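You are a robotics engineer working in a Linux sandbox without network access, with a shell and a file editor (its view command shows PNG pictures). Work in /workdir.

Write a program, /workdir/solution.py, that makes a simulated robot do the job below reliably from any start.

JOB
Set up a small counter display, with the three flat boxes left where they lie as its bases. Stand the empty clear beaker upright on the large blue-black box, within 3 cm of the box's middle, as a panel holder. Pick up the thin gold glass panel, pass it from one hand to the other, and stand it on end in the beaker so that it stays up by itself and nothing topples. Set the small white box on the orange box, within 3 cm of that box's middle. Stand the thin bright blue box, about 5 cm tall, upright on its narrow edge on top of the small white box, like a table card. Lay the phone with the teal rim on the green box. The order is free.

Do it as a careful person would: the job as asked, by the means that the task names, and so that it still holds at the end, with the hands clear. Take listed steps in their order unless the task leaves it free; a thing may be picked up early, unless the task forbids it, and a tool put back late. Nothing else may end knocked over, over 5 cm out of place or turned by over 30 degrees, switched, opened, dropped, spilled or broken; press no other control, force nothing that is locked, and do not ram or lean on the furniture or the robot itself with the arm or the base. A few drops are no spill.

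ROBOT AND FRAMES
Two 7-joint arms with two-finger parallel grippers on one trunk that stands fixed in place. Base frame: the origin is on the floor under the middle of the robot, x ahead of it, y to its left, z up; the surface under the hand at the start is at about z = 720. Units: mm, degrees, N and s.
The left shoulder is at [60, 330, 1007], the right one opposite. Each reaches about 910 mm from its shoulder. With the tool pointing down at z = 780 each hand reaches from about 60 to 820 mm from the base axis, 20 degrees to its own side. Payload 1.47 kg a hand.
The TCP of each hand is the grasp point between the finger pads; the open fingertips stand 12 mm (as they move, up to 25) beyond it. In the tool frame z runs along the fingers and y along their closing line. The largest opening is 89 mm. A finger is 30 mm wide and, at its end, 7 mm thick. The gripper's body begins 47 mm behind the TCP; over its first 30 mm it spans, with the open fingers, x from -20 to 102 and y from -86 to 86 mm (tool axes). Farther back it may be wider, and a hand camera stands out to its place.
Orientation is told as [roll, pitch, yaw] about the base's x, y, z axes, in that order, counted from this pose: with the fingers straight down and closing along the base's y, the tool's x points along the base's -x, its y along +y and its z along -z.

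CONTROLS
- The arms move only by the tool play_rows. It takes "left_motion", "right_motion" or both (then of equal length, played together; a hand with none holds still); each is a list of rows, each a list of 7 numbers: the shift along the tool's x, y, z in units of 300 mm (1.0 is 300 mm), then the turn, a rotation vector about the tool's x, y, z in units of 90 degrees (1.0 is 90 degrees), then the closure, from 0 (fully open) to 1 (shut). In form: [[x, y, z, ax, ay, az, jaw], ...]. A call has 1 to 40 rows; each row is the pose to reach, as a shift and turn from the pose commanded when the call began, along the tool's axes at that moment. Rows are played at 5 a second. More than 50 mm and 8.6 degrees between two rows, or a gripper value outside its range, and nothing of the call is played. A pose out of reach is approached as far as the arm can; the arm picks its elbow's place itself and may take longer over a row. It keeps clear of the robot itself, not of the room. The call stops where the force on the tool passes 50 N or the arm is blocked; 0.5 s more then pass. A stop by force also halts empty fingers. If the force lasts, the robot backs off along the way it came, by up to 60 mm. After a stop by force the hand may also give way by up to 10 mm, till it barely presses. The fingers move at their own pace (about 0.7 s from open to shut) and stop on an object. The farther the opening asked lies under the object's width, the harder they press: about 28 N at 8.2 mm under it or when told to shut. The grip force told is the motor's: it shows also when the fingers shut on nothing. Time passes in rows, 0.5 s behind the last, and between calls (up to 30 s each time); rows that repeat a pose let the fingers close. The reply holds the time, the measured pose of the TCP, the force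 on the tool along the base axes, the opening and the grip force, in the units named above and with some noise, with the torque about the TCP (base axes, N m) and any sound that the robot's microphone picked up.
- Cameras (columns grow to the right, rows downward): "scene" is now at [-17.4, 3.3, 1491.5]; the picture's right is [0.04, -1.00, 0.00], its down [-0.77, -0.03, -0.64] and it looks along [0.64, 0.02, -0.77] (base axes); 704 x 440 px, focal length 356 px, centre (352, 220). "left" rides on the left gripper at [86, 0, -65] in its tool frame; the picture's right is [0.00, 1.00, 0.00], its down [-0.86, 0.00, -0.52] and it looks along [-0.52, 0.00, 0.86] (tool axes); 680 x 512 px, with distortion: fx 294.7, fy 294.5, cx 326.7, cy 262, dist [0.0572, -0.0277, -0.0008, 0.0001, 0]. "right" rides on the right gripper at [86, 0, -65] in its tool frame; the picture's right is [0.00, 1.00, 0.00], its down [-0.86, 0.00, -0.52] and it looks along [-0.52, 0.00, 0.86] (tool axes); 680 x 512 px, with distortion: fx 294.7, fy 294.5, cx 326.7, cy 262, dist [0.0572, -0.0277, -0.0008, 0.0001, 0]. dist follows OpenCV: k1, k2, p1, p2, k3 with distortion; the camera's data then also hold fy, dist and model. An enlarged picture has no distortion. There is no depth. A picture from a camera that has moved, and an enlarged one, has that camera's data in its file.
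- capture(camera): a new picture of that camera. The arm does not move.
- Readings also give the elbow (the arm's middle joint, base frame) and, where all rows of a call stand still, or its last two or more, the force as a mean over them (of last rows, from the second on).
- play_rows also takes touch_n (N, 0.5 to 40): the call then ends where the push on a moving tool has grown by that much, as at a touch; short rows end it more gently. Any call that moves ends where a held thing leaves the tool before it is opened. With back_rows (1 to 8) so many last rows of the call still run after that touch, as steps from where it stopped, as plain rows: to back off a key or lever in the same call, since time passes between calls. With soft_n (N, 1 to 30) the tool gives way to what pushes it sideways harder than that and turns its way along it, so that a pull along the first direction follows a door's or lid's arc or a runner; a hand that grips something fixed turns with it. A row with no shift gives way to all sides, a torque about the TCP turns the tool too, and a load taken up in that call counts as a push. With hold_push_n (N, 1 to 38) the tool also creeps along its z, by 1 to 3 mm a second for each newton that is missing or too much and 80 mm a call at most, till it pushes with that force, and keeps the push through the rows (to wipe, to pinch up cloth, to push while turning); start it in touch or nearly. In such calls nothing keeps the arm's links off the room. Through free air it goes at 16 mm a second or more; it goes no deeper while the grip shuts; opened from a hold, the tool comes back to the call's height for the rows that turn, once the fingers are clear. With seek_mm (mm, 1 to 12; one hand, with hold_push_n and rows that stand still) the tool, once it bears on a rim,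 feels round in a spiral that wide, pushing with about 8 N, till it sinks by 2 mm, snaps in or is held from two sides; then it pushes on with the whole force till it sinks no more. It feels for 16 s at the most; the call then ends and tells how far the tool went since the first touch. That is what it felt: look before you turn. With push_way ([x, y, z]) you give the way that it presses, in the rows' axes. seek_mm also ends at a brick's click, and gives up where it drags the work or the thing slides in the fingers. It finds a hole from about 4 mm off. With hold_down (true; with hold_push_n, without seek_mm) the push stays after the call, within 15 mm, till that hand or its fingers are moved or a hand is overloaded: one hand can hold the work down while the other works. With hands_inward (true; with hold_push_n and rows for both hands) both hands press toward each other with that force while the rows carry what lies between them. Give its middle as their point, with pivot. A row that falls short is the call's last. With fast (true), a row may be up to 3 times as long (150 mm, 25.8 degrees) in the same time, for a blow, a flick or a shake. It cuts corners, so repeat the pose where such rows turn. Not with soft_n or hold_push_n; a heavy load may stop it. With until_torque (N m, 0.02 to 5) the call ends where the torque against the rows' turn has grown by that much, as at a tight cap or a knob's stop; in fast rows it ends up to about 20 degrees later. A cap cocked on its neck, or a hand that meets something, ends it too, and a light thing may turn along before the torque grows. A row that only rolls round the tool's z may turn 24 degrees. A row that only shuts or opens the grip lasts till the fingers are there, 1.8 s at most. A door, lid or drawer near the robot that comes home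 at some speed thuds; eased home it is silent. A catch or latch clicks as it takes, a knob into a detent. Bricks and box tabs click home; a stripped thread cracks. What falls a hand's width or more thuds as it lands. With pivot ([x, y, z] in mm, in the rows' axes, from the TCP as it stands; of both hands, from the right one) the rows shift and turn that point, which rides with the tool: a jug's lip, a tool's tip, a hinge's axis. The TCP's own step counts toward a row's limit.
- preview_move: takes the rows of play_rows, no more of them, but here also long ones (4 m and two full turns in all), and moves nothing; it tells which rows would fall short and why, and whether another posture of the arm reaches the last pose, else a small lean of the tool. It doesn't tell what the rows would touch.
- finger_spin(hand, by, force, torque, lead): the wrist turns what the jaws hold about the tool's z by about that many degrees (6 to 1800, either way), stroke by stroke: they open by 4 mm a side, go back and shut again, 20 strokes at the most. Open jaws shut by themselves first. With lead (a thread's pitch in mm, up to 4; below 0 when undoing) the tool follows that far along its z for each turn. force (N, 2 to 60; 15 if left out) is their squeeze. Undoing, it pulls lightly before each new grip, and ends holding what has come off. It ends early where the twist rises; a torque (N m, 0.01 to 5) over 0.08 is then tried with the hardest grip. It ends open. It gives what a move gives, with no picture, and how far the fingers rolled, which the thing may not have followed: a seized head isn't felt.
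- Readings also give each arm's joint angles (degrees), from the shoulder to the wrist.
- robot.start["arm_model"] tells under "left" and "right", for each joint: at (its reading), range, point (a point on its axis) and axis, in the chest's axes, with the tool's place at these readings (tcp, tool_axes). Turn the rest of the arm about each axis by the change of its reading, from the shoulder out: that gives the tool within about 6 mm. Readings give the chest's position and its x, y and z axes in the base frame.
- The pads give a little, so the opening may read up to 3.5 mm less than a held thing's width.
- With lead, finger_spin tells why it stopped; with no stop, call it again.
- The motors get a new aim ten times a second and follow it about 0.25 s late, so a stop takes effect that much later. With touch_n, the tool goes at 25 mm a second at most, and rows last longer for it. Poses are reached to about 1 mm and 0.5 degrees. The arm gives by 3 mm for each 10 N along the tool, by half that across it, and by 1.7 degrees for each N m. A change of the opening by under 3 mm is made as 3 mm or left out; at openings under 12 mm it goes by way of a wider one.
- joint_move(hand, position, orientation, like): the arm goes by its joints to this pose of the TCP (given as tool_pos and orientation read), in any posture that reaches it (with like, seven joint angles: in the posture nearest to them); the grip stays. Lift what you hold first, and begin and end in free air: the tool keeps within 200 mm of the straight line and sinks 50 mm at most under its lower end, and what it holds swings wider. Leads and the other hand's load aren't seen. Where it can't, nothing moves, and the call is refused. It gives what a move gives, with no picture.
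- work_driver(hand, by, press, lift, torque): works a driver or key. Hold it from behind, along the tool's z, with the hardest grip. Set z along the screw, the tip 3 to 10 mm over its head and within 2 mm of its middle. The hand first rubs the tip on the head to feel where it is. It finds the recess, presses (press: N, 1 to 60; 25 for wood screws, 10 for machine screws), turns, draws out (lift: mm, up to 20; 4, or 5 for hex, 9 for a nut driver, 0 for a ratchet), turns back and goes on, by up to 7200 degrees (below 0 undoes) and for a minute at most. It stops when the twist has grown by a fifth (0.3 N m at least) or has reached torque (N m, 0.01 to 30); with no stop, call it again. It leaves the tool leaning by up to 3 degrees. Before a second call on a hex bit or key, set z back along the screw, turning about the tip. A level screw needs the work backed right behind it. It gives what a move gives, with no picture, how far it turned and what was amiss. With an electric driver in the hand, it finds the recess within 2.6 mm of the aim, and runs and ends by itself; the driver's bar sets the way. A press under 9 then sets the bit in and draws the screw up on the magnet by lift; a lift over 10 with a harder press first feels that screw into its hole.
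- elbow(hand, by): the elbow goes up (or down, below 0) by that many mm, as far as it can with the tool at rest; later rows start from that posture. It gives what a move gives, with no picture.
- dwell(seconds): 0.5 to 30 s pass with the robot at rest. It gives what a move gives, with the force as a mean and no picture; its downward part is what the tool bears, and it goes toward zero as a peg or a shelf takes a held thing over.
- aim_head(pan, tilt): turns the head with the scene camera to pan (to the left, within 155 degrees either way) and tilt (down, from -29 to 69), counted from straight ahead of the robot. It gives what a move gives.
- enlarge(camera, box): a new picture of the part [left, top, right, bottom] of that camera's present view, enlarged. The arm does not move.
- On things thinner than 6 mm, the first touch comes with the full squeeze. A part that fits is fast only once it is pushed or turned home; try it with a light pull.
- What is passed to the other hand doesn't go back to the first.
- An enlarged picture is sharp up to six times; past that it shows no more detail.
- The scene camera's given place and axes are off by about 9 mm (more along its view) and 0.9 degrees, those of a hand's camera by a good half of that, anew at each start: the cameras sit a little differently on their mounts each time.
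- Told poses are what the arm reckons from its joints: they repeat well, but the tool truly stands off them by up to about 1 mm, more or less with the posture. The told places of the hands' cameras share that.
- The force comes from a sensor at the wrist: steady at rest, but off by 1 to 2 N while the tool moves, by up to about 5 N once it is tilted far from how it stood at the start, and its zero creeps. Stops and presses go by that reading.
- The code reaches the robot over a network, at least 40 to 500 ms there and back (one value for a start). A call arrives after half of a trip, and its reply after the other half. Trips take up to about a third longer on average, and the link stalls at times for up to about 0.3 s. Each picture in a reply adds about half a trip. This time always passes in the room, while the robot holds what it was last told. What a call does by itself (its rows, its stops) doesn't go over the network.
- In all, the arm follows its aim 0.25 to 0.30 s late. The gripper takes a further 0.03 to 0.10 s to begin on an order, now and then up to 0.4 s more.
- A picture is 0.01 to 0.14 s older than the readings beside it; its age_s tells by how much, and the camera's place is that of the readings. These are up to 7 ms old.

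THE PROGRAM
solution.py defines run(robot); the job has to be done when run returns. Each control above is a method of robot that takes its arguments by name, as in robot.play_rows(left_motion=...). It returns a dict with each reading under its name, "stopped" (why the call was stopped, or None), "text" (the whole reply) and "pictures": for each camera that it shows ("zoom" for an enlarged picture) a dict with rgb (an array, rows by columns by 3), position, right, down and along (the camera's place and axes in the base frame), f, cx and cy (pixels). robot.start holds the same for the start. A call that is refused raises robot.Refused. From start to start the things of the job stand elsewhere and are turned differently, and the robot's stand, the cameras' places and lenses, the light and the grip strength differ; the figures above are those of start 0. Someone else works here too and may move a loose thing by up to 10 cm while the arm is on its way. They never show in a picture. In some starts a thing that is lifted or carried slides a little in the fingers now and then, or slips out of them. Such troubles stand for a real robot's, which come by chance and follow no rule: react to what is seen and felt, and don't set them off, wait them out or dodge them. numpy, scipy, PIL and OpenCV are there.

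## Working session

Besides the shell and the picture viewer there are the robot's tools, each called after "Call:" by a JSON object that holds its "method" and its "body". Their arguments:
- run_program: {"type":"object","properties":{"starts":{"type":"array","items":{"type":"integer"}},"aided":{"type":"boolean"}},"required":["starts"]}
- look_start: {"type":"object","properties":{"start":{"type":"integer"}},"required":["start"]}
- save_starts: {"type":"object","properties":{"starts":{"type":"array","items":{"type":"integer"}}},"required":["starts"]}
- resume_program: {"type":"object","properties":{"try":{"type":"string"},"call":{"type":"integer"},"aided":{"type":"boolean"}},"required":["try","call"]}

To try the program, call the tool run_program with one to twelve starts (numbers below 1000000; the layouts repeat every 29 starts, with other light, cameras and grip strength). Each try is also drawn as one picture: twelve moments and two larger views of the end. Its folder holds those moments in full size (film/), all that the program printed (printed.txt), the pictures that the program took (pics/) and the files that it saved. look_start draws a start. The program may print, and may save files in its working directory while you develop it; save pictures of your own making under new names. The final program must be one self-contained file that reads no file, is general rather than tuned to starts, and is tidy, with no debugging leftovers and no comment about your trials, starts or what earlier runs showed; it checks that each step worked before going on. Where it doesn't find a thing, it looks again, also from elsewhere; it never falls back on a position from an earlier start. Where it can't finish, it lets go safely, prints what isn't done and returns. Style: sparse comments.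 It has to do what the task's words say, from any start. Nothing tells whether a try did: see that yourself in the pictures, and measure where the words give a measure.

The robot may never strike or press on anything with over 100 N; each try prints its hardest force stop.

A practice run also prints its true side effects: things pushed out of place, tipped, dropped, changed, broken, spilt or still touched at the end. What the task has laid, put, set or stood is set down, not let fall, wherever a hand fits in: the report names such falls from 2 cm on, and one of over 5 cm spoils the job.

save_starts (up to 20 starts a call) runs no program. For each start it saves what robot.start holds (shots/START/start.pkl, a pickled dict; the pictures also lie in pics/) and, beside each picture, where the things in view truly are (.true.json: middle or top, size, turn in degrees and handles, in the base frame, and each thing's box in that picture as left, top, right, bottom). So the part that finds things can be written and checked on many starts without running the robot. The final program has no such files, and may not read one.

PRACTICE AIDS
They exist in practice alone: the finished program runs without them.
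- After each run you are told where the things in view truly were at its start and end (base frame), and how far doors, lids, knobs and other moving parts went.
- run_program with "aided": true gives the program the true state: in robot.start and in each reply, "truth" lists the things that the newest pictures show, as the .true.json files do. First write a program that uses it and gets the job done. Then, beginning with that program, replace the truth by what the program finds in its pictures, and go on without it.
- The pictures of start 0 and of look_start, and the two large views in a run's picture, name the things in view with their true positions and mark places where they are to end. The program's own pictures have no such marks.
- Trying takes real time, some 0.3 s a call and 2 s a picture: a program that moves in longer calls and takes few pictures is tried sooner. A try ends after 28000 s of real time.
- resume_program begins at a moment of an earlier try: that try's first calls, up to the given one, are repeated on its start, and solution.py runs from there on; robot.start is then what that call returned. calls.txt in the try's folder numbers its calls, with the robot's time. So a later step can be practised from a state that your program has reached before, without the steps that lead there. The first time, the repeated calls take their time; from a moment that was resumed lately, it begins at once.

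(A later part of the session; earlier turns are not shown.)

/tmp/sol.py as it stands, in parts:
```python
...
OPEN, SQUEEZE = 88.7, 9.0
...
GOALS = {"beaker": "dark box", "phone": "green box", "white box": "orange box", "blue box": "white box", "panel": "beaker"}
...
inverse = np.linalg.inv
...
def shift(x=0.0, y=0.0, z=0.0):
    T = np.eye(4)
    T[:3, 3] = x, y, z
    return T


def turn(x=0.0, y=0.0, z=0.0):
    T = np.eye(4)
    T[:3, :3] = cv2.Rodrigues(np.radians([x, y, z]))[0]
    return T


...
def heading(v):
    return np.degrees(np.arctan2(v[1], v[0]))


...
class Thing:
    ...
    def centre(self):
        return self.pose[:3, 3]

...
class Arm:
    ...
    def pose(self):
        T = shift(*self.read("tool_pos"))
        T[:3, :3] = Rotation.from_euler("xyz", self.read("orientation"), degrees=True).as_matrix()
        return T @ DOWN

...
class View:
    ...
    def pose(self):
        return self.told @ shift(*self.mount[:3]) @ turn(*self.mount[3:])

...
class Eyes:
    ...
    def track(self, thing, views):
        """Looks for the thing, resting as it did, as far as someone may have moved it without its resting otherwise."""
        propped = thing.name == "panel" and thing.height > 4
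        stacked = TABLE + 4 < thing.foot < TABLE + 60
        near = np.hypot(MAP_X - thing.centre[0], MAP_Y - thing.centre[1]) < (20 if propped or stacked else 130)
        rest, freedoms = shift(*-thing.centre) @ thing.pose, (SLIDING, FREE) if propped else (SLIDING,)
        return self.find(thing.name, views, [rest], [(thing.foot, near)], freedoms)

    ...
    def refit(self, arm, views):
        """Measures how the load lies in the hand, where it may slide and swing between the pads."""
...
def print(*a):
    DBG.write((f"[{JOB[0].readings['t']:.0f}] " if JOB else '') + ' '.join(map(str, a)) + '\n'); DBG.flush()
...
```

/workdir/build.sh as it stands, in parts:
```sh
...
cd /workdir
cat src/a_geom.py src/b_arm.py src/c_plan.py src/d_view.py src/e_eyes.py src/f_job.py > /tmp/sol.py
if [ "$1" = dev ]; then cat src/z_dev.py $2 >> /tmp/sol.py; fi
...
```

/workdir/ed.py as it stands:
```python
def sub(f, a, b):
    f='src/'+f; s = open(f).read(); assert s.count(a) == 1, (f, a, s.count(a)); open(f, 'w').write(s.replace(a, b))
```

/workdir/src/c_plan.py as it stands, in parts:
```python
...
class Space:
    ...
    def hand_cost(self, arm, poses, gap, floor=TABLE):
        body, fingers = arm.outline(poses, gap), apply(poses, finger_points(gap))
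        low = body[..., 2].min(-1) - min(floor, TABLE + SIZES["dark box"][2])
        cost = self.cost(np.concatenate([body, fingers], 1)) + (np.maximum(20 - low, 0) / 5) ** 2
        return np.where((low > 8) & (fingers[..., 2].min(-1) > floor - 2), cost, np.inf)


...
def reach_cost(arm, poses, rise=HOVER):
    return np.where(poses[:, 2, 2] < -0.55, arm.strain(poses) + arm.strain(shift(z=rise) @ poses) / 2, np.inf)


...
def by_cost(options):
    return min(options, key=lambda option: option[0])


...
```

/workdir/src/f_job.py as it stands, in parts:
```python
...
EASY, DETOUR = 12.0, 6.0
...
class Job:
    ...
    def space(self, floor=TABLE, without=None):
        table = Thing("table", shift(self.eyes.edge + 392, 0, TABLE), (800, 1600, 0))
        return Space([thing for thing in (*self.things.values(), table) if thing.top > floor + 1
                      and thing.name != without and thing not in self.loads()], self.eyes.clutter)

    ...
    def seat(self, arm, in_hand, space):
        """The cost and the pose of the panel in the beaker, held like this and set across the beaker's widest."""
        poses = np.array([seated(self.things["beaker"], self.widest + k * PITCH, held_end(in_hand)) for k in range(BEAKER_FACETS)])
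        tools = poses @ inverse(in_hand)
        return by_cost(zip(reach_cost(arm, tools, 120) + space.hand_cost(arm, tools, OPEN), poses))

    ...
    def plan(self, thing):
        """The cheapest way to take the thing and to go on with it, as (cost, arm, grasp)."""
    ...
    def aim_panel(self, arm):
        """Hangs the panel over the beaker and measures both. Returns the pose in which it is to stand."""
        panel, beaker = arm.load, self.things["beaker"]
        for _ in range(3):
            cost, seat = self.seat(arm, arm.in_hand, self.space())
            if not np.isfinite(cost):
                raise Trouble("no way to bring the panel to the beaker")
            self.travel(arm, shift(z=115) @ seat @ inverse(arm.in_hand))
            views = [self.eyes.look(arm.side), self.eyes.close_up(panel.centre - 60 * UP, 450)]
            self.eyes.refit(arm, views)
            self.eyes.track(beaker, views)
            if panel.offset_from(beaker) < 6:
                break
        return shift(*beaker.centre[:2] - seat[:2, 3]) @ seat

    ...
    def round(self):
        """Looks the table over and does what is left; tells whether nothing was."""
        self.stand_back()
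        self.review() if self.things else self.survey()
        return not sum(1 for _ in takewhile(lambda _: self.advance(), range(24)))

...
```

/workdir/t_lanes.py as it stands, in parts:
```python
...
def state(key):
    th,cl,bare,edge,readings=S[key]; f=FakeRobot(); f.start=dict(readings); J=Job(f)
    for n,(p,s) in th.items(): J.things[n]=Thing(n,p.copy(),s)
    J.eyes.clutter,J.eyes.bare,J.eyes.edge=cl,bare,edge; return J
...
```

View /workdir/v/m.png

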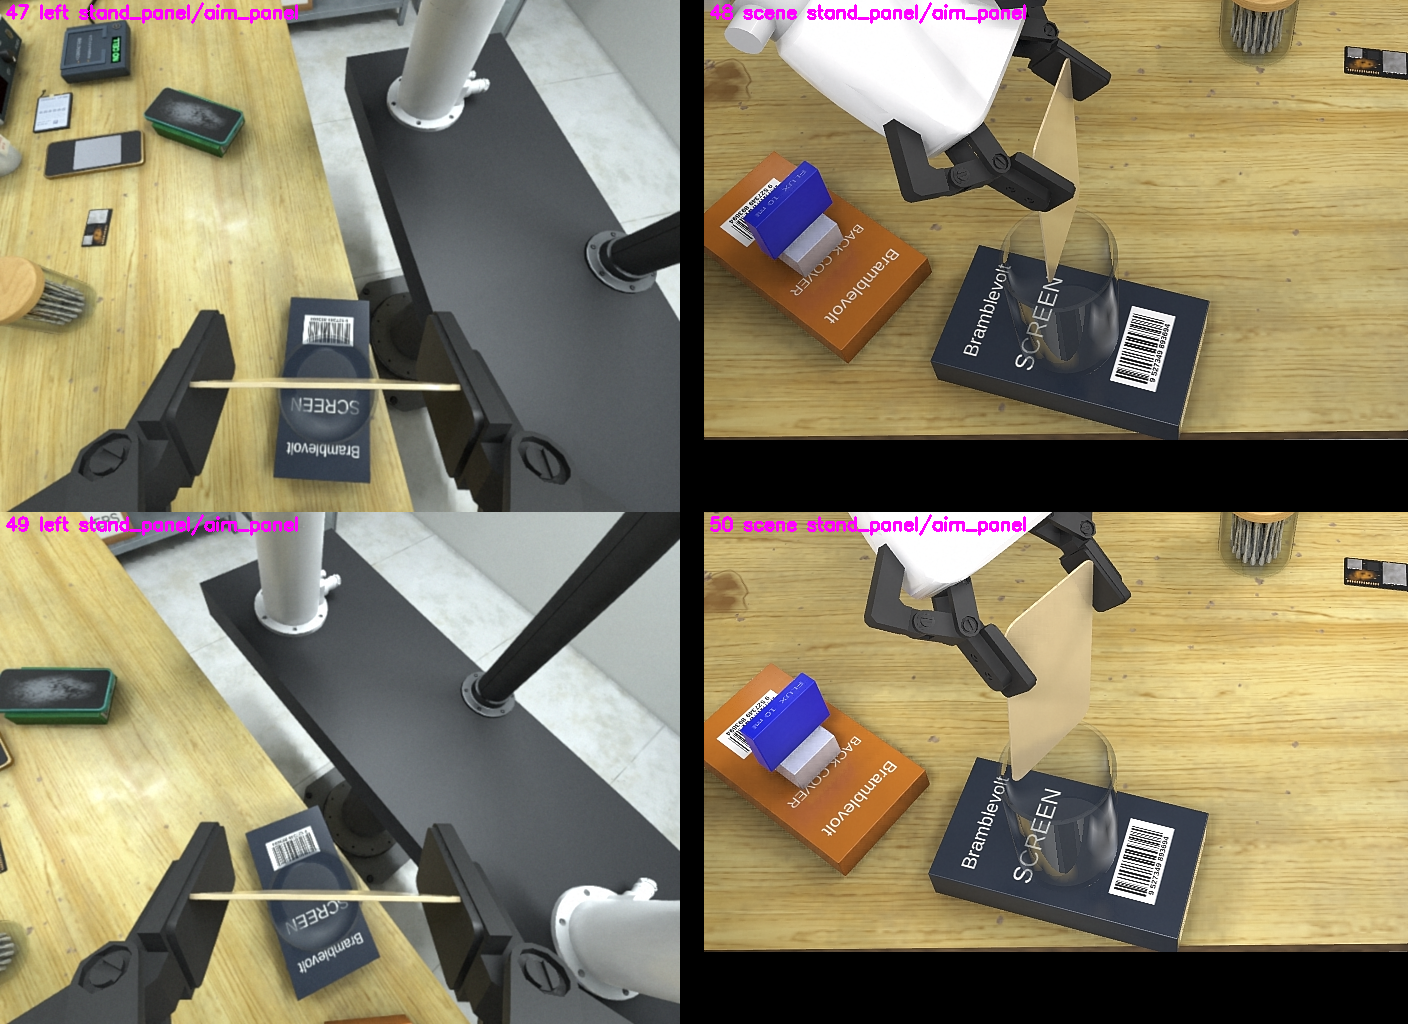

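```bash
cd /workdir; python3 show.py runs/025_start35 57 58 95 96; grep -nE "pick_up|refit|Setback" runs/025_start35/dbg.txt | cut -c1-220 | head -40; cat src/c_plan.py
```

```text
35:[65]  > pick_up (call 30 pic 11) beaker left own 0.0 lean 0
57:[115]  > pick_up (call 51 pic 13) phone left own 0.9 lean 10
77:[151]  > pick_up (call 68 pic 17) white box left own 1.9 lean 30
95:[182]  > pick_up (call 84 pic 21) blue box left own 0.2 lean 10
112:[211]  > pick_up (call 98 pic 25) panel left own 8.2 lean 46
123:[250]   < refit panel [420.3, -79.9, 881.2] yaw -0 tilt 15 ERR [0.3, -0.9, -0.8] share [0.08] in hand [-42.4  -0.1  45.1] [-133.7   -2.3   87.7] 
133:[271] Setback: the panel slipped out of the right hand
187:[402]  > pick_up (call 175 pic 53) panel right own 1.7 lean 10
204:[437]  > pick_up (call 188 pic 56) panel right own 4.5 lean 38
213:[460]    < refit panel [560.7, 125.9, 961.5] yaw 77 tilt 87 ERR [6.7, 0.9, -9.5] share [0.04] in hand [-47.8  -1.8  45. ] [139.    1.1 -88.8] 
217:[464]    < refit panel [551.7, 125.1, 973.6] yaw 78 tilt 90 ERR [5.7, 1.1, -8.4] share [0.33] in hand [-46.8  -2.6  43.4] [139.1   1.3 -88.5] 
223:[477]    < refit panel [550.8, 124.4, 971.9] yaw 78 tilt 90 ERR [5.8, 1.4, -8.1] share [0.34] in hand [-47.   -2.4  42.8] [139.3   1.1 -88.9] 
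229:[490]    < refit panel [551.9, 124.6, 971.5] yaw 78 tilt 90 ERR [4.9, 1.6, -7.5] share [0.32] in hand [-47.   -2.4  42.3] [139.4   1.  -89.1] 
235:[503]    < refit panel [552.8, 124.2, 971.8] yaw 78 tilt 90 ERR [5.8, 1.2, -8.2] share [0.07] in hand [-46.8  -2.4  42.5] [139.4   1.  -89.3] 
241:[514] Setback: the panel does not clear the beaker's rim
252:[528]    < refit panel [554.0, 126.3, 971.6] yaw 78 tilt 90 ERR [5.0, 1.3, -8.4] share [0.33] in hand [-47.   -2.4  42.6] [139.3   0.9 -89.2] 
259:[540]    < refit panel [552.8, 125.2, 970.7] yaw 78 tilt 90 ERR [5.8, 1.2, -8.3] share [0.07] in hand [-47.   -2.2  42.8] [139.4   0.9 -89.4] 
264:[551]    < refit panel [551.8, 124.1, 971.7] yaw 78 tilt 90 ERR [5.8, 1.1, -7.3] share [0.09] in hand [-46.7  -2.6  42.8] [139.6   0.9 -89.2] 
270:[563]    < refit panel [551.8, 124.8, 971.1] yaw 77 tilt 90 ERR [5.8, 1.8, -7.9] share [0.34] in hand [-47.4  -2.   42.4] [139.5   0.6 -89.5] 
276:[572] Setback: the panel does not clear the beaker's rim
289:[588]    < refit panel [553.8, 125.8, 971.5] yaw 78 tilt 90 ERR [5.8, 1.8, -8.5] share [0.35] in hand [-46.8  -2.5  42.4] [139.4   1.1 -89.4] 
296:[599]    < refit panel [551.6, 124.5, 971.3] yaw 77 tilt 90 ERR [5.6, 1.5, -7.7] share [0.06] in hand [-46.9  -2.5  42.5] [139.6   0.9 -89.3] 
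302:[611]    < refit panel [551.9, 124.9, 971.7] yaw 78 tilt 90 ERR [4.9, 0.9, -7.3] share [0.36] in hand [-47.4  -2.9  41.7] [139.6   1.1 -89.2] 
308:[623]    < refit panel [553.1, 125.2, 970.8] yaw 78 tilt 90 ERR [5.1, 1.2, -8.2] share [0.1] in hand [-47.   -2.3  42.7] [139.6   0.8 -89.6] 
314:[633] Setback: the panel does not clear the beaker's rim
325:[648]    < refit panel [552.1, 126.5, 972.8] yaw 77 tilt 90 ERR [5.1, 1.5, -8.2] share [0.33] in hand [-46.7  -2.6  42.2] [139.6   0.8 -89.3] 
# ---------------------------------------------------------------- free space and grasps

CELL, CORNER, GRID = 4.0, np.array([100.0, -800.0]), (250, 400)
MAP_X, MAP_Y = np.indices(GRID) * CELL + CORNER[:, None, None]
HOVER = 70.0
GRIP_DEPTH = {"phone": 10, "white box": 22, "blue box": 36, "beaker": 40, "panel": 21}
LEANS = (0, 10, -10, 20, -20, 30, -30, 38, -38, 46, -46)
TOPPLED_SLIDES = {"blue box": (0, -12, 12), "white box": (0, -6, 6), "beaker": (-45, 45)}


def cells(points):
    index = np.clip(np.round((points[..., :2] - CORNER) / CELL).astype(int), 0, np.subtract(GRID, 1))
    return index[..., 0], index[..., 1]


def disc(radius):
    return cv2.getStructuringElement(cv2.MORPH_ELLIPSE, (2 * int(radius) + 1,) * 2)


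def footprint(thing, margin=0):
    mask = np.zeros(GRID, np.uint8)
    outline = np.stack(cells(thing.solid())[::-1], 1).astype(np.int32)
    cv2.fillConvexPoly(mask, cv2.convexHull(outline), 1)
    return cv2.dilate(mask, disc(margin / CELL)) > 0


def drag_lengths(name, free, goal):
    """Gives a function that tells how far a flat thing has to be dragged over free cells, from a pose to a goal cell."""
    shapes = [footprint(Thing(name, shift(*CORNER + 25 * CELL) @ turn(z=yaw)))[:51, :51] for yaw in range(0, 180, 15)]
    fits = np.dstack([cv2.erode(free.astype(np.uint8), shape.astype(np.uint8)) for shape in shapes])
    reached, lengths = fits * goal[..., None], np.zeros(fits.shape)
    for step in range(200):
        turned = (np.roll(reached, 1, 2) | np.roll(reached, -1, 2)) * (step % 3 == 0)
        reached = (cv2.dilate(reached, disc(1)) | turned.astype(np.uint8)) & fits
        lengths += CELL * (1 - reached)
    return lambda pose: lengths[cells(pose[:3, 3])][round(heading(pose[:3, 0]) / 15) % len(shapes)]


class Heights:
    """A height map of obstacles that tells how far sets of points keep from them."""
    RADII = (0, 4, 8, 12, 20, 32)

    def __init__(self, heights):
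        self.maps = [cv2.dilate(heights.astype(np.float32), disc(r / CELL)) for r in self.RADII]

    def clearance(self, world):
        index, z = cells(world), world[..., 2]
        best = np.clip(z - self.maps[0][index], -20, 40)
        for radius, heights in zip(self.RADII[1:], self.maps[1:]):
            best = np.minimum(best, np.hypot(radius - 2, np.maximum(z - heights[index], 0)))
        return best.min(-1)


class Space:
    """Known things are hard obstacles; the clutter map errs on the tall side, so it only costs."""

    def __init__(self, things, clutter):
        heights = np.zeros(GRID)
        for thing in things:
            standing_panel = thing.name == "panel" and not thing.upright
            heights = np.maximum(heights, footprint(thing, 20 * standing_panel) * (thing.top + 10 * standing_panel))
        self.known, self.clutter = Heights(heights), Heights(clutter)

    def cost(self, points):
        known, clutter = self.known.clearance(points), self.clutter.clearance(points)
        cost = (np.maximum(24 - known, 0) / 7) ** 2 + (np.maximum(12 - clutter, 0) / 8) ** 2
        return np.where(known > 3, cost, np.inf)

    def hand_cost(self, arm, poses, gap, floor=TABLE):
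        body, fingers = arm.outline(poses, gap), apply(poses, finger_points(gap))
        low = body[..., 2].min(-1) - min(floor, TABLE + SIZES["dark box"][2])
        cost = self.cost(np.concatenate([body, fingers], 1)) + (np.maximum(20 - low, 0) / 5) ** 2
        return np.where((low > 8) & (fingers[..., 2].min(-1) > floor - 2), cost, np.inf)


class Grasp:
    def __init__(self, pose, in_hand, width, cost, on_floor):
        self.pose, self.in_hand, self.width, self.cost, self.on_floor = pose, in_hand, width, cost, on_floor
        self.opening = min(width + 34, OPEN)


def closing_lines(thing):
    """Directions across which a thing fits the jaws, each with its width."""
    if thing.name in ROUND and thing.upright:
        return [(turn(z=a)[:3, 0], thing.size[0]) for a in range(0, 360, 15)]
    level = np.argsort(abs(thing.pose[2, :3]))[:2]
    if thing.name == "blue box" and thing.upright:
        level = [0]
    return [(sign * thing.pose[:3, k], thing.size[k]) for k in level for sign in (1, -1) if 5 < thing.size[k] <= 80]


def touches_palm(thing, in_hand):
    x, y, z = apply(in_hand, thing.skin).T
    return np.any((z < -41) & (abs(y) < 55) & ((abs(x) < 30) | (abs(x - 87) < 24)))


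def slides(thing):
    """How far from its middle a thing may be gripped, each with its cost."""
    if thing.name in TOPPLED_SLIDES:
        return [(slide, 0) for slide in ((0,) if thing.upright else TOPPLED_SLIDES[thing.name])]
    if thing.name == "panel":
        return [(0, 0)] if thing.on_end else [(-42, 0), (42, 0), (-50, 0.5), (50, 0.5), (-57, 1.5), (57, 1.5)]
    return [(slide, (slide / 14) ** 2) for slide in (0, -12, 12, -24, 24, -36, 36, -46, 46)]


def grasps(thing, floor):
    """Grips from above, slid along the thing and leaning. A twisted one first turns it into line."""
    pad = np.array(list(product(np.arange(-15, 15.1), np.arange(-36, 0.1))))
    axis = np.argmax(abs(thing.pose[2, :3]))
    upward, half = thing.pose[:3, axis] * np.sign(thing.pose[2, axis]), thing.size[axis] / 2
    twists = (0,) if thing.name in ROUND else (0, -4, 4, -8, 8) + (-14, 14) * (thing.name == "phone")
    skews = (0, -3, 3, -6, 6) if thing.name == "panel" else (0,)
    rolling, found = thing.name in ROUND and not thing.upright, []
    depths = [(GRIP_DEPTH[thing.name], 0)] + [(11, 6)] * (thing.name == "blue box")
    for (line, width), (grip_depth, depth_cost), lean in product(closing_lines(thing), depths, LEANS):
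        sine, cosine = np.sin(np.radians(lean)), np.cos(np.radians(lean))
        lowest = floor + 15 * abs(sine)
        tip = max(thing.centre[2] + (-8 if rolling else half - grip_depth * cosine), lowest)
        along, depth = pad[:, 0] * cosine + pad[:, 1] * sine, pad[:, 1] * cosine - pad[:, 0] * sine
        touching = abs(tip - depth - thing.centre[2]) < half + 0.5
        if not touching.any():
            continue
        reach_in = shift(-along[touching].mean(), 0, thing.centre[2] - tip) @ turn(y=lean) @ shift(z=-tip_length(width))
        for (slide, slide_cost), skew in product(slides(thing), skews):
            contact = frame(thing.centre, -upward, np.cross(line, -upward)) @ shift(slide)
            in_hand = inverse(contact @ turn(x=skew) @ reach_in) @ thing.pose
            if not touches_palm(thing, in_hand):
                cost = slide_cost + depth_cost + (lean / 22) ** 2 + (skew / 3) ** 2
                found += [Grasp(contact @ turn(z=twist) @ turn(x=skew) @ reach_in, in_hand, width,
                                cost + (twist / 3.5) ** 2, tip == lowest) for twist in twists]
    return found


def presses(thing, gap):
    """Poses, in the thing's frame, in which the fingertips bear on its top, and their costs."""
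    poses, costs = [], []
    for slide, yaw, lean in product((0, -35, 35) if thing.name == "panel" else (0,), range(0, 360, 30), (0, -25, 25)):
        spot = shift(*(thing.centre + slide * thing.pose[:3, 1])[:2], thing.top + 15 * np.sin(np.radians(abs(lean))))
        poses.append(inverse(thing.pose) @ spot @ turn(z=yaw) @ turn(y=180 + lean) @ shift(z=-tip_length(gap)))
        costs.append(abs(slide) / 20 + abs(lean) / 12)
    return np.array(poses), np.array(costs)


def reach_cost(arm, poses, rise=HOVER):
    return np.where(poses[:, 2, 2] < -0.55, arm.strain(poses) + arm.strain(shift(z=rise) @ poses) / 2, np.inf)


def cheapest(costs, count):
    return [k for k in np.argsort(costs)[:count] if np.isfinite(costs[k])]


def by_cost(options):
    return min(options, key=lambda option: option[0])


def settle(costs, extra):
    """The lowest of the costs and its row, once extra(rows) is added; that is worked out only as far as needed."""
    best, order = (np.inf, 0), cheapest(costs, 300)
    for rows in (order[k:k + 12] for k in range(0, len(order), 12)):
        if costs[rows[0]] < best[0]:
            best = by_cost([best, *zip(costs[rows] + extra(rows), rows)])
    return best


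def rank_grasps(arm, candidates, space, floor):
    """The grasps that this arm can make, as (cost, grasp), cheapest first."""
    ranked = []
    for opening in {g.opening for g in candidates}:
        group = [g for g in candidates if g.opening == opening]
        poses = np.array([g.pose for g in group])
        costs = np.array([g.cost for g in group]) + reach_cost(arm, poses)
        rows = cheapest(costs, 900)
        if rows:
            ranked += zip(costs[rows] + space.hand_cost(arm, poses[rows], opening, floor), [group[k] for k in rows])
    return sorted((pair for pair in ranked if np.isfinite(pair[0])), key=lambda pair: pair[0])


class Spots:
    """Poses in which a thing may be set down, with their costs."""

    def __init__(self, thing, poses, costs, space, floor):
        self.space, self.floor = space, floor
        self.poses = np.array(poses)
        self.costs = costs + space.cost(apply(self.poses, thing.skin) + 30 * UP * (thing.name == "panel"))

    def best(self, arm, in_hand, width):
        """The cost and the thing's pose for the best spot, held like this."""
        tools = self.poses @ inverse(in_hand)
        cost, row = settle(self.costs + reach_cost(arm, tools),
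                           lambda rows: self.space.hand_cost(arm, tools[rows], min(width + 20, OPEN), self.floor))
        return cost, self.poses[row]


# Poses in which the right hand may offer the panel, its free end toward the left hand.
OFFERS = np.array([shift(x, y, z) @ turn(z=yaw) @ turn(x=rise) for x, y, z, yaw, rise in
                   product((420, 480, 540), range(-150, 151, 75), (880, 930, 980, 1030), (-20, 0, 20), (0, 15, 30, 45))])
MIRROR = np.diag([1.0, -1, 1, 1])


def held_end(in_hand):
    return np.sign((inverse(in_hand) @ [0, 0, 5, 1])[1])


def hands_apart(A, B):
    hand = np.vstack([finger_points(OPEN), body_points(OPEN)])
    return cdist(apply(A, hand), apply(B, hand)).min()
```

View /workdir/v/m.png

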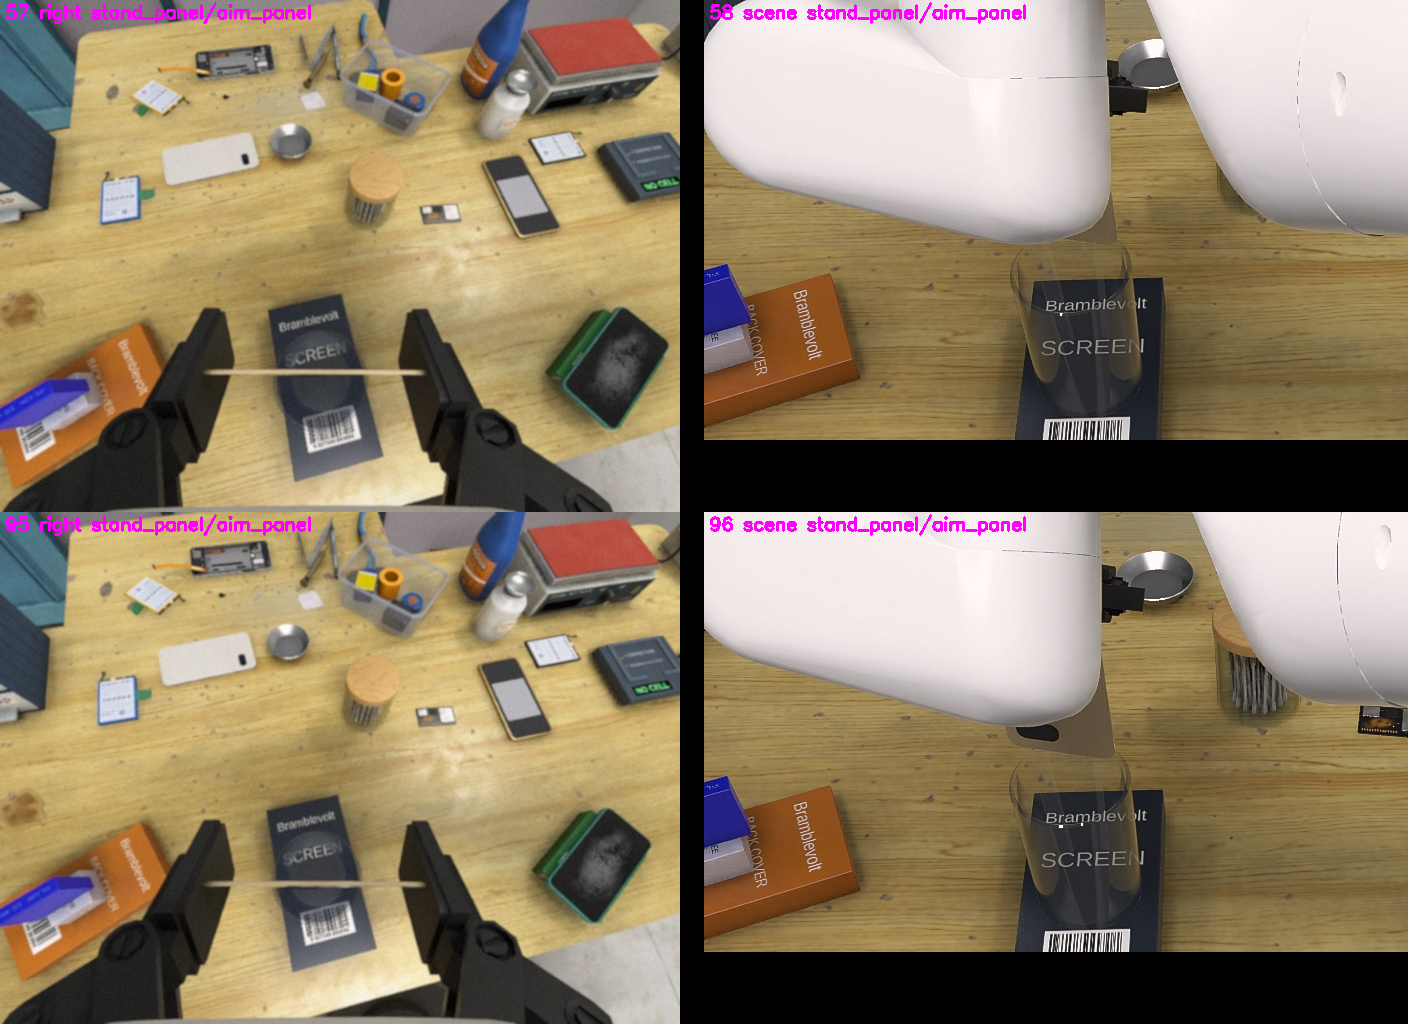

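```bash
cd /workdir; cat src/b_arm.py; cat t_lanes.py | head -60; nproc
```

```text
# ---------------------------------------------------------------- arms

def tip_length(gap):
    """How far the fingertips stand beyond the TCP; the linkage carries them forward as it shuts."""
    return np.sqrt(55.0 ** 2 - (gap / 2 - 9) ** 2) - 30.0


def finger_points(gap):
    tip, y = tip_length(gap), gap / 2
    one = np.vstack([block((-15, 15), (y, y + 7), (tip - 14, tip), 10),
                     block((-15, 15), (y, y + 14), (tip - 50, tip - 18), 16)])
    return np.vstack([one, one * [1, -1, 1]])


def link_points(gap):
    return np.array([[x, y, z] for x in (-15, 15) for y, z in
                     zip(np.linspace(gap / 2 + 20, 53 + 0.38 * gap, 4), np.linspace(-34, -62, 4))])


def body_points(gap):
    wrist = [[48 * np.cos(a), 48 * np.sin(a), z] for a in np.arange(10) * np.pi / 5 for z in (-130, -170, -210)]
    return np.vstack([link_points(gap), link_points(gap) * [1, -1, 1], wrist,
                      block((-26, 26), (-50, 50), (-100, -47), 20),
                      block((-55, -35), (-15, 15), (-120, -72), 30),
                      block((70, 104), (-15, 15), (-85, -47), 20)])


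UNDERSIDE = 66 * unit(np.array([(x, y, -1.0) for x, y in product((-1.2, 0, 1.2), repeat=2)]))


class Arm:
    UPPER, FORE, OFFSET, TOOL = 297.7, 351.2, 76.0, 247.0
    SPAN, ROLL = 634.0, 162.0

    def __init__(self, robot, readings, side):
        self.robot, self.readings, self.side = robot, readings, side
        self.sign = 1 if side == "left" else -1
        self.shoulder = np.add(readings["chest position"], readings["arm_model"][side]["point"][0])
        self.opening = OPEN
        self.load = self.in_hand = None

    def read(self, name):
        return self.readings[f"{self.side}_{name}"]

    @property
    def pose(self):
        T = shift(*self.read("tool_pos"))
        T[:3, :3] = Rotation.from_euler("xyz", self.read("orientation"), degrees=True).as_matrix()
        return T @ DOWN

    @property
    def gap(self):
        return self.read("finger_gap")

    def holds(self):
        return self.gap > self.opening + 1.5 and self.read("gripper_force") > 5

    def solids(self):
        """The hand as convex parts, for masking it in pictures."""
        finger = finger_points(self.gap)
        finger = finger[finger[:, 1] > 0]
        link = np.vstack([link_points(self.gap), block((-15, 15), (self.gap / 2, 45), (-48, -62))])
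        parts = [part * [1, side, 1] for part in (finger, link) for side in (1, -1)]
        return [apply(self.pose, part) for part in (*parts, block((-26, 26), (-50, 50), (-250, -47)))]

    def wrist(self, position, z):
        """Shoulder-to-wrist span, direction of the wrist offset and wrist bend, with the elbow up."""
        back = self.shoulder - position + self.TOOL * z
        inward = unit(across(back, z))
        span = norm(back - self.OFFSET * inward)
        for _ in range(3):
            line = self.OFFSET * inward - back
            length = np.clip(norm(line), 100, self.UPPER + self.FORE - 1)
            line = unit(line)
            slope = np.arccos((length ** 2 + self.FORE ** 2 - self.UPPER ** 2) / (2 * length * self.FORE))
            slope = (slope + np.radians(12.7))[..., None]
            fore = line * np.cos(slope) - unit(across(UP, line)) * np.sin(slope)
            inward = -unit(across(fore, z))
        bend = np.degrees(np.arctan2(norm(np.cross(fore, z)), dot(fore, z)))
        return span, inward, np.where(dot(inward, back) < 0, -bend, bend)

    def posture(self, T):
        span, inward, bend = self.wrist(T[..., :3, 3], T[..., :3, 2])
        roll = self.sign * np.degrees(np.arctan2(-dot(inward, T[..., :3, 1]), -dot(inward, T[..., :3, 0])))
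        return span, roll, bend

    def strain(self, T):
        """Cost of holding these poses; infinite where the arm cannot."""
        span, roll, bend = self.posture(T)
        from_trunk = norm((T[..., :3, 3] - self.TOOL * T[..., :3, 2])[..., :2])
        cost = np.maximum(span - 610, 0) / 12 + np.maximum(abs(roll) - 135, 0) / 15
        cost += np.maximum(40 - bend, 0) / 10 + np.maximum(300 - from_trunk, 0) / 10
        possible = (span < self.SPAN) & (span > 230) & (abs(roll) < self.ROLL) & (bend > 20) & (from_trunk > 250)
        return np.where(possible, cost, np.inf)

    def outline(self, poses, gap):
        """Points on the hand, the wrist and the forearm at these poses."""
        position, z = poses[:, :3, 3], poses[:, :3, 2]
        centre = position - self.TOOL * z
        wrist = centre + self.OFFSET * self.wrist(position, z)[1]
        fore = unit(self.shoulder + [0, 0, 120] - wrist)
        joints = np.stack([centre] + [wrist + d * fore for d in (0, 50, 100, 150, 200)], 1)
        links = (joints[:, :, None] + UNDERSIDE).reshape(len(poses), -1, 3)
        return np.concatenate([apply(poses, body_points(gap)), links], 1)

    def pulled_in(self, positions, z):
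        for _ in range(40):
            excess = self.wrist(positions, z)[0] - self.SPAN + 0.5
            if excess.max() < 0.4:
                break
            positions = positions + np.maximum(excess, 0)[..., None] * unit(across(self.shoulder - positions, UP))
        return positions

    def route(self, goal, height, bow):
        """Three legs of poses: up to the height, across in a bow and down to the goal, the wrist rolling the way it can."""
        start = self.pose
        first, last = self.posture(start)[1], self.posture(goal)[1]
        first += 360 * np.round((self.read("joint angles")[6] - first) / 360)
        a, b = start[:3, 3], goal[:3, 3]
        high_a, high_b = (np.array([p[0], p[1], max(p[2], height)]) for p in (a, b))
        legs = []
        for p, q, t0, t1 in ((a, high_a, 0, 0), (high_a, high_b, 0, 1), (high_b, b, 1, 1)):
            count = norm(q - p) * (1 + abs(bow)) / 20 + (t1 - t0) * (abs(last - first) + apart(start, goal)[1]) / 15
            s = np.linspace(0, 1, int(np.ceil(count)) + 1)[:, None]
            t = t0 + s * (t1 - t0)
            z = unit(start[:3, 2] * (1 - t) + goal[:3, 2] * t - 3 * abs(bow) * np.sin(np.pi * t) * UP)
            positions = self.pulled_in(p + s * (q - p) + bow * np.sin(np.pi * s) * np.cross(UP, q - p), z)
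            roll, x = np.radians(-self.sign * (first + t * (last - first))), -self.wrist(positions, z)[1]
            legs.append(frame(positions, z, x * np.cos(roll) + np.cross(z, x) * np.sin(roll)))
        return legs

    def note(self, reply):
        self.readings.update(reply)
        if self.load:
            self.load.pose = self.pose @ self.in_hand

    def call(self, poses, **options):
        base, rows = inverse(self.pose), []
        for T in poses:
            step = base @ T
            rotvec = Rotation.from_matrix(step[:3, :3]).as_rotvec(degrees=True)
            rows.append([*(step[:3, 3] / 300).tolist(), *(rotvec / 90).tolist(), float(1 - self.opening / OPEN)])
        self.note(self.robot.play_rows(**{f"{self.side}_motion": rows}, **options))
        if self.load and not self.holds():
            raise Trouble(f"the {self.load.name} slipped out of the {self.side} hand")
        return self.readings["stopped"]

    def follow(self, path, pace=1.0, **options):
        """Plays the path with eased ends. Returns why it was stopped, or None."""
        path = [self.pose] + list(path)
        steps = [max(d / 44, a / 7.5, 1e-6) / pace for d, a in (apart(A, B) for A, B in zip(path, path[1:]))]
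        marks = np.concatenate([[0], np.cumsum(steps)])
        rows = np.arange(int(np.ceil(marks[-1])) + (0 if options else 2))
        speed = np.minimum(np.minimum(rows, rows[::-1]) + 1, 1 if options else 3)
        poses = []
        for mark in np.cumsum(speed) / speed.sum() * marks[-1]:
            k = min(np.searchsorted(marks, mark) - 1, len(steps) - 1)
            poses.append(blend(path[k], path[k + 1], (mark - marks[k]) / steps[k]))
        count = next((k for k, T in enumerate(poses[:40]) if apart(self.pose, T)[1] > 168), min(len(poses), 40))
        stopped = self.call(poses[:count], **options)
        distance, angle = apart(self.pose, poses[count - 1])
        if stopped or distance > (12 if poses[count:] else 5.5) or angle > 4:
            return stopped or "it fell short"
        return self.follow(poses[count - 1:], pace, **options) if poses[count:] else None

    def move(self, path, pace=1.0):
        stopped = self.follow(path, pace)
        if stopped:
            raise Trouble(f"the {self.side} arm stopped: {stopped}")

    def feel(self, path, step, force=4.0):
        """Moves along the path in short rows; tells whether something was touched."""
        stopped = self.follow(path, step / 44, touch_n=force)
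        if stopped and "as much as was asked" not in stopped:
            raise Trouble(f"the {self.side} arm stopped: {stopped}")
        return bool(stopped)

    def rise(self, by, pace=0.6):
        z = self.pose[:3, 2]
        goal = shift(*self.pulled_in(self.pose[:3, 3] + by * UP, z) - self.pose[:3, 3]) @ self.pose
        self.move([goal], pace)

    def set_opening(self, opening, rows=1):
        """Drives the fingers to an opening, over several rows for a gentle pace."""
        stages = np.linspace(self.gap, min(opening, OPEN), rows + 1)[1:]
        self.opening = stages[-1]
        motion = [[0.0] * 6 + [float(np.clip(1 - gap / OPEN, 0, 1))] for gap in [*stages, stages[-1]]]
        self.note(self.robot.play_rows(**{f"{self.side}_motion": motion}))

    def raise_elbow(self):
        position, z = self.pose[:3, 3], self.pose[:3, 2]
        line = unit(position - self.TOOL * z + self.OFFSET * self.wrist(position, z)[1] - self.shoulder)
        if unit(across(self.read("elbow") - self.shoulder, line)) @ unit(across(UP, line)) < np.cos(np.radians(30)):
            self.note(self.robot.elbow(hand=self.side, by=200))

    def twist(self):
        """How far the shoulder's joints are wound against each other; in the end it runs the first into its limit."""
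        return abs(self.read("joint angles")[0] + self.sign * heading(self.pose[:3, 3] - self.shoulder))

    def unwind(self):
        if self.twist() < 20:
            return
        joints = self.read("joint angles")
        like = [-self.sign * heading(self.pose[:3, 3] - self.shoulder), 0, 0, joints[3], 0, joints[5], self.posture(self.pose)[1]]
        try:
            self.note(self.robot.joint_move(hand=self.side, position=self.read("tool_pos"),
                                            orientation=self.read("orientation"), like=[float(a) for a in like]))
        except self.robot.Refused:
            self.raise_elbow()


from rh import *
S=pickle.load(open('/tmp/states.pkl','rb'))
def state(key):
    th,cl,bare,edge,readings=S[key]; f=FakeRobot(); f.start=dict(readings); J=Job(f)
    for n,(p,s) in th.items(): J.things[n]=Thing(n,p.copy(),s)
    J.eyes.clutter,J.eyes.bare,J.eyes.edge=cl,bare,edge; return J
def scenario(i):
    rng=np.random.default_rng(i); key=sorted(S)[i%len(S)]; J=state(key); pot=J.things['stand'].centre; sp=J.space(TABLE,'panel')
    while True:
        p=shift(rng.uniform(J.eyes.edge+70,pot[0]+20),pot[1]+rng.uniform(-170,230),721)@turn(z=rng.uniform(0,360)); t=Thing('panel',p)
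        if sp.known.clearance(t.solid()[None])[0]>0 and not (footprint(t)&(sp.known.maps[0]>0)).any(): break
    J.things['panel']=t; J.passed=bool(rng.integers(2)); J.panel_arms=[J.arms['left' if J.passed else 'right']]; J.tried['panel'].append(shift(*pot))
    return key,J,t
def picture(J,trail):
    im=np.dstack([J.eyes.bare*120]*3).astype(np.uint8); im[J.eyes.clutter>0]=(0,0,200)
    for t,c in [(t,(0,255,0)) for t in J.things.values()]+[(Thing('panel',p),(0,255,255)) for p in trail]:
        cv2.polylines(im,[cv2.convexHull(np.stack(cells(t.solid())[::-1],1).astype(np.int32))],True,c)
    return cv2.resize(im[::-1,::-1][45:205,85:315],None,fx=2,fy=2,interpolation=cv2.INTER_NEAREST)
if __name__=='__main__':
  for i in eval(sys.argv[1]):
    key,J,t=scenario(i); trail=[t.pose]; t0=time.time(); res='LONG'
    for k in range(5):
        w=J.way_out(t)
        if not w: res='STUCK'; break
        arm,gap,tools=w; J.tried['panel'].append(tools[0]); t.pose=tools[-1]@inverse(tools[0])@t.pose; trail.append(t.pose)
        if t.centre[0]<J.eyes.edge+30: res='ok'; break
    print(i,key,J.panel_arms[0].side,res,len(trail)-1,[p[:2,3].round().astype(int).tolist() for p in trail],f'{time.time()-t0:.0f}s',flush=True)
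    cv2.imwrite(f'/tmp/lane{i}.png',picture(J,trail))
2
```

```bash
cd /workdir; python3 - <<'E'
from ed import sub
sub('src/c_plan.py','''def hands_apart(A, B):''','''def sees_face(in_hand):
    """Whether the hand's camera stands far enough off the held panel's plane to measure it."""
    return abs(inverse(in_hand)[2] @ (86, 0, -65, 1)) > 35


def hands_apart(A, B):''')
sub('src/f_job.py','''        return by_cost(zip(reach_cost(arm, tools, 120) + space.hand_cost(arm, tools, OPEN), poses))''','''        costs = reach_cost(arm, tools, 120) + space.hand_cost(arm, tools, OPEN) + (0 if sees_face(in_hand) else 2 * DETOUR)
        return by_cost(zip(costs, poses))''')
E
cat > t_edgeon.py <<'E'
from t_lanes import *
out=[]
for i,key in enumerate(sorted(S)[:29]):
    row=[]
    for side in ('left','right'):
        J=state(key); d=J.things['dark box']; J.things['beaker'].pose=shift(*d.centre[:2],d.top+57.5)
        for n in ('phone','white box','blue box'):
            b=J.things[GOALS[n]]; t=J.things[n]; t.pose=shift(*b.centre[:2],b.top+t.size[2]/2)@turn(z=heading(b.pose[:3,0]))
        J.passed=True; J.panel_arms=[J.arms[side]]
        for yaw in (0,60,120):
            t=J.things['panel']; t.pose=shift(*d.centre[:2],d.top+116)@turn(z=yaw+7*i)
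            c,arm,g=J.plan(t)
            row.append('--' if not arm else f"{c:.0f}{'F' if sees_face(g.in_hand) else 'e'}{'' if np.isfinite(J.seat(arm,g.in_hand,J.space())[0]) else '!'}")
    print(key,d.centre[:2].round(),row,flush=True)
E
timeout 560 python3 t_edgeon.py | cut -c1-200
```

```text
Traceback (most recent call last):
  File "<stdin>", line 2, in <module>
  File "/workdir/ed.py", line 2, in sub
    f='src/'+f; s = open(f).read(); assert s.count(a) == 1, (f, a, s.count(a)); open(f, 'w').write(s.replace(a, b))
                    ~~~~^^^
FileNotFoundError: [Errno 2] No such file or directory: 'src/src/c_plan.py'
Traceback (most recent call last):
  File "/workdir/t_edgeon.py", line 13, in <module>
    row.append('--' if not arm else f"{c:.0f}{'F' if sees_face(g.in_hand) else 'e'}{'' if np.isfinite(J.seat(arm,g.in_hand,J.space())[0]) else '!'}")
                                                     ^^^^^^^^^
NameError: name 'sees_face' is not defined
```

```bash
cd /workdir; python3 - <<'E'
from ed import sub
sub('c_plan.py','''def hands_apart(A, B):''','''def sees_face(in_hand):
    """Whether the hand's camera stands far enough off the held panel's plane to measure it."""
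    return abs(inverse(in_hand)[2] @ (86, 0, -65, 1)) > 35


def hands_apart(A, B):''')
sub('f_job.py','''        return by_cost(zip(reach_cost(arm, tools, 120) + space.hand_cost(arm, tools, OPEN), poses))''','''        costs = reach_cost(arm, tools, 120) + space.hand_cost(arm, tools, OPEN) + (0 if sees_face(in_hand) else 2 * DETOUR)
        return by_cost(zip(costs, poses))''')
E
timeout 560 python3 t_edgeon.py | cut -c1-200
```

```text
016_start10 [539. -74.] ['5F', '32F!', '5F', '5F', '5F', '32F!']
016_start116 [503.  11.] ['5F', '24F', '5F', '5F', '8F', '32F!']
016_start119 [317.  63.] ['12F', '12F', '5F', '5F', '6F', '21e']
016_start122 [552. 124.] ['6F', '24F', '5F', '5F', '7F', '32F!']
016_start124 [483.  97.] ['7F', '12F', '5F', '5F', '6F', '22F']
016_start138 [562. -21.] ['18F', '6F', '5F', '5F', '12F', '7F']
016_start139 [331. -16.] ['17e', '6F', '5F', '5F', '8F', '17e']
016_start140 [421.  67.] ['18e', '7F', '5F', '5F', '32F!', '8F']
016_start141 [442. 107.] ['17e', '6F', '5F', '5F', '32F!', '7F']
016_start142 [484.   6.] ['32F!', '5F', '5F', '5F', '32F!', '5F']
016_start143 [505.  -8.] ['33F!', '5F', '6F', '5F', '32F!', '5F']
016_start144 [479. -58.] ['18F', '5F', '8F', '10F', '32F!', '5F']
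019_start11 [453.  84.] ['13F', '5F', '7F', '17F', '32F!', '5F']Traceback (most recent call last):
  File "/workdir/t_edgeon.py", line 8, in <module>
    b=J.things[GOALS[n]]; t=J.things[n]; t.pose=shift(*b.centre[:2],b.top+t.size[2]/2)@turn(z=heading(b.pose[:3,0]))
                            ~~~~~~~~^^^
KeyError: 'phone'
```

```bash
cd /workdir; python3 - <<'E'
from ed import sub
sub('f_job.py','''            self.eyes.refit(arm, views)
            self.eyes.track(beaker, views)''','''            if sees_face(arm.in_hand):
                self.eyes.refit(arm, views)
            self.eyes.track(beaker, views)''')
E
grep -nE "pick_up|Setback|way_out|truth panel|seek|Not |plan panel|make_room" runs/025_start39/dbg.txt | cut -c1-200 | head -90
```

```text
32:[53]  > pick_up (call 27 pic 11) beaker right own 0.0 lean 0
55:[97]  > pick_up (call 49 pic 13) white box left own 0.2 lean 10
75:[133]  > pick_up (call 66 pic 17) blue box left own 0.0 lean 0
92:[158]  < plan panel cost 12.0 right 
93:[158]  > pick_up (call 80 pic 21) panel right own 5.3 lean 21
103:[182] Setback: the panel slipped out of the right hand
107:[189]       truth panel ([683.0, 32.0, 728.0], 128.0, 5) [720.0, 736.0]
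126:[243]   < seek True panel [684.5, 33.1, 728.4] yaw 39 tilt 5 ERR [1.5, 1.1, 0.4] cpu 3.8
129:[243]  < plan panel cost inf None 
130:[243]  > pick_up (call 121 pic 36) phone right own 8.1 lean 10
140:[274]       truth panel ([626.0, 41.0, 721.0], 131.0, 0) [720.0, 722.0]
150:[282]  < plan panel cost inf None 
151:[282]   < way_out panel ('right', 14, array([650.,  62., 728.]), (np.float64(44.99999999999996), np.float64(0.0))) 
177:[351]    < seek True panel [626.4, 41.7, 721.0] yaw 41 tilt 0 ERR [0.4, 0.7, 0.0] cpu 3.5
179:[351]  < plan panel cost inf None 
180:[351]   < way_out panel ('right', 44, array([599., 199., 721.]), (np.float64(167.78177198281256), np.float64(30.000000000000004))) cpu 24.2
187:[409]       truth panel ([598.0, 200.0, 721.0], 103.0, 0) [720.0, 722.0]
193:[409]  < plan panel cost inf None 
194:[409]   < way_out panel ('right', 44, array([586., 270., 721.]), (np.float64(69.99999999999999), np.float64(0.0))) cpu 4.0
200:[445]       truth panel ([585.0, 272.0, 721.0], 103.0, 0) [720.0, 722.0]
206:[445]  < plan panel cost inf None 
207:[445]   < way_out panel ('right', 44, array([493., 350., 721.]), (np.float64(114.89223095067076), np.float64(29.99999999999998))) cpu 3.3
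213:[476]       truth panel ([499.0, 351.0, 721.0], 129.0, 0) [720.0, 722.0]
219:[476]  < plan panel cost inf None 
220:[476]    < plan panel cost 12.0 right 
221:[476]   < way_out panel ('right', 44, array([424., 320., 721.]), (np.float64(53.425013727491724), np.float64(50.43919437864099))) cpu 1.8
229:[510]       truth panel ([430.0, 340.0, 721.0], 163.0, 0) [720.0, 722.0]
235:[510]  < plan panel cost inf None 
236:[510]    < plan panel cost 12.0 right 
237:[510]   < way_out panel ('right', 44, array([424., 320., 721.]), (np.float64(10.227992811463555), np.float64(15.00421027371549))) cpu 1.7
243:[543]       truth panel ([429.0, 340.0, 721.0], 164.0, 0) [720.0, 722.0]
249:[543]  < plan panel cost inf None 
250:[543]    < plan panel cost 12.0 right 
251:[543]   < way_out panel ('right', 44, array([424., 320., 721.]), (np.float64(10.481980751289434), np.float64(14.67477189482982))) cpu 1.8
257:[578]       truth panel ([428.0, 336.0, 721.0], 168.0, 0) [720.0, 722.0]
269:[578] Not done: the panel is not in its place at the beaker.
```

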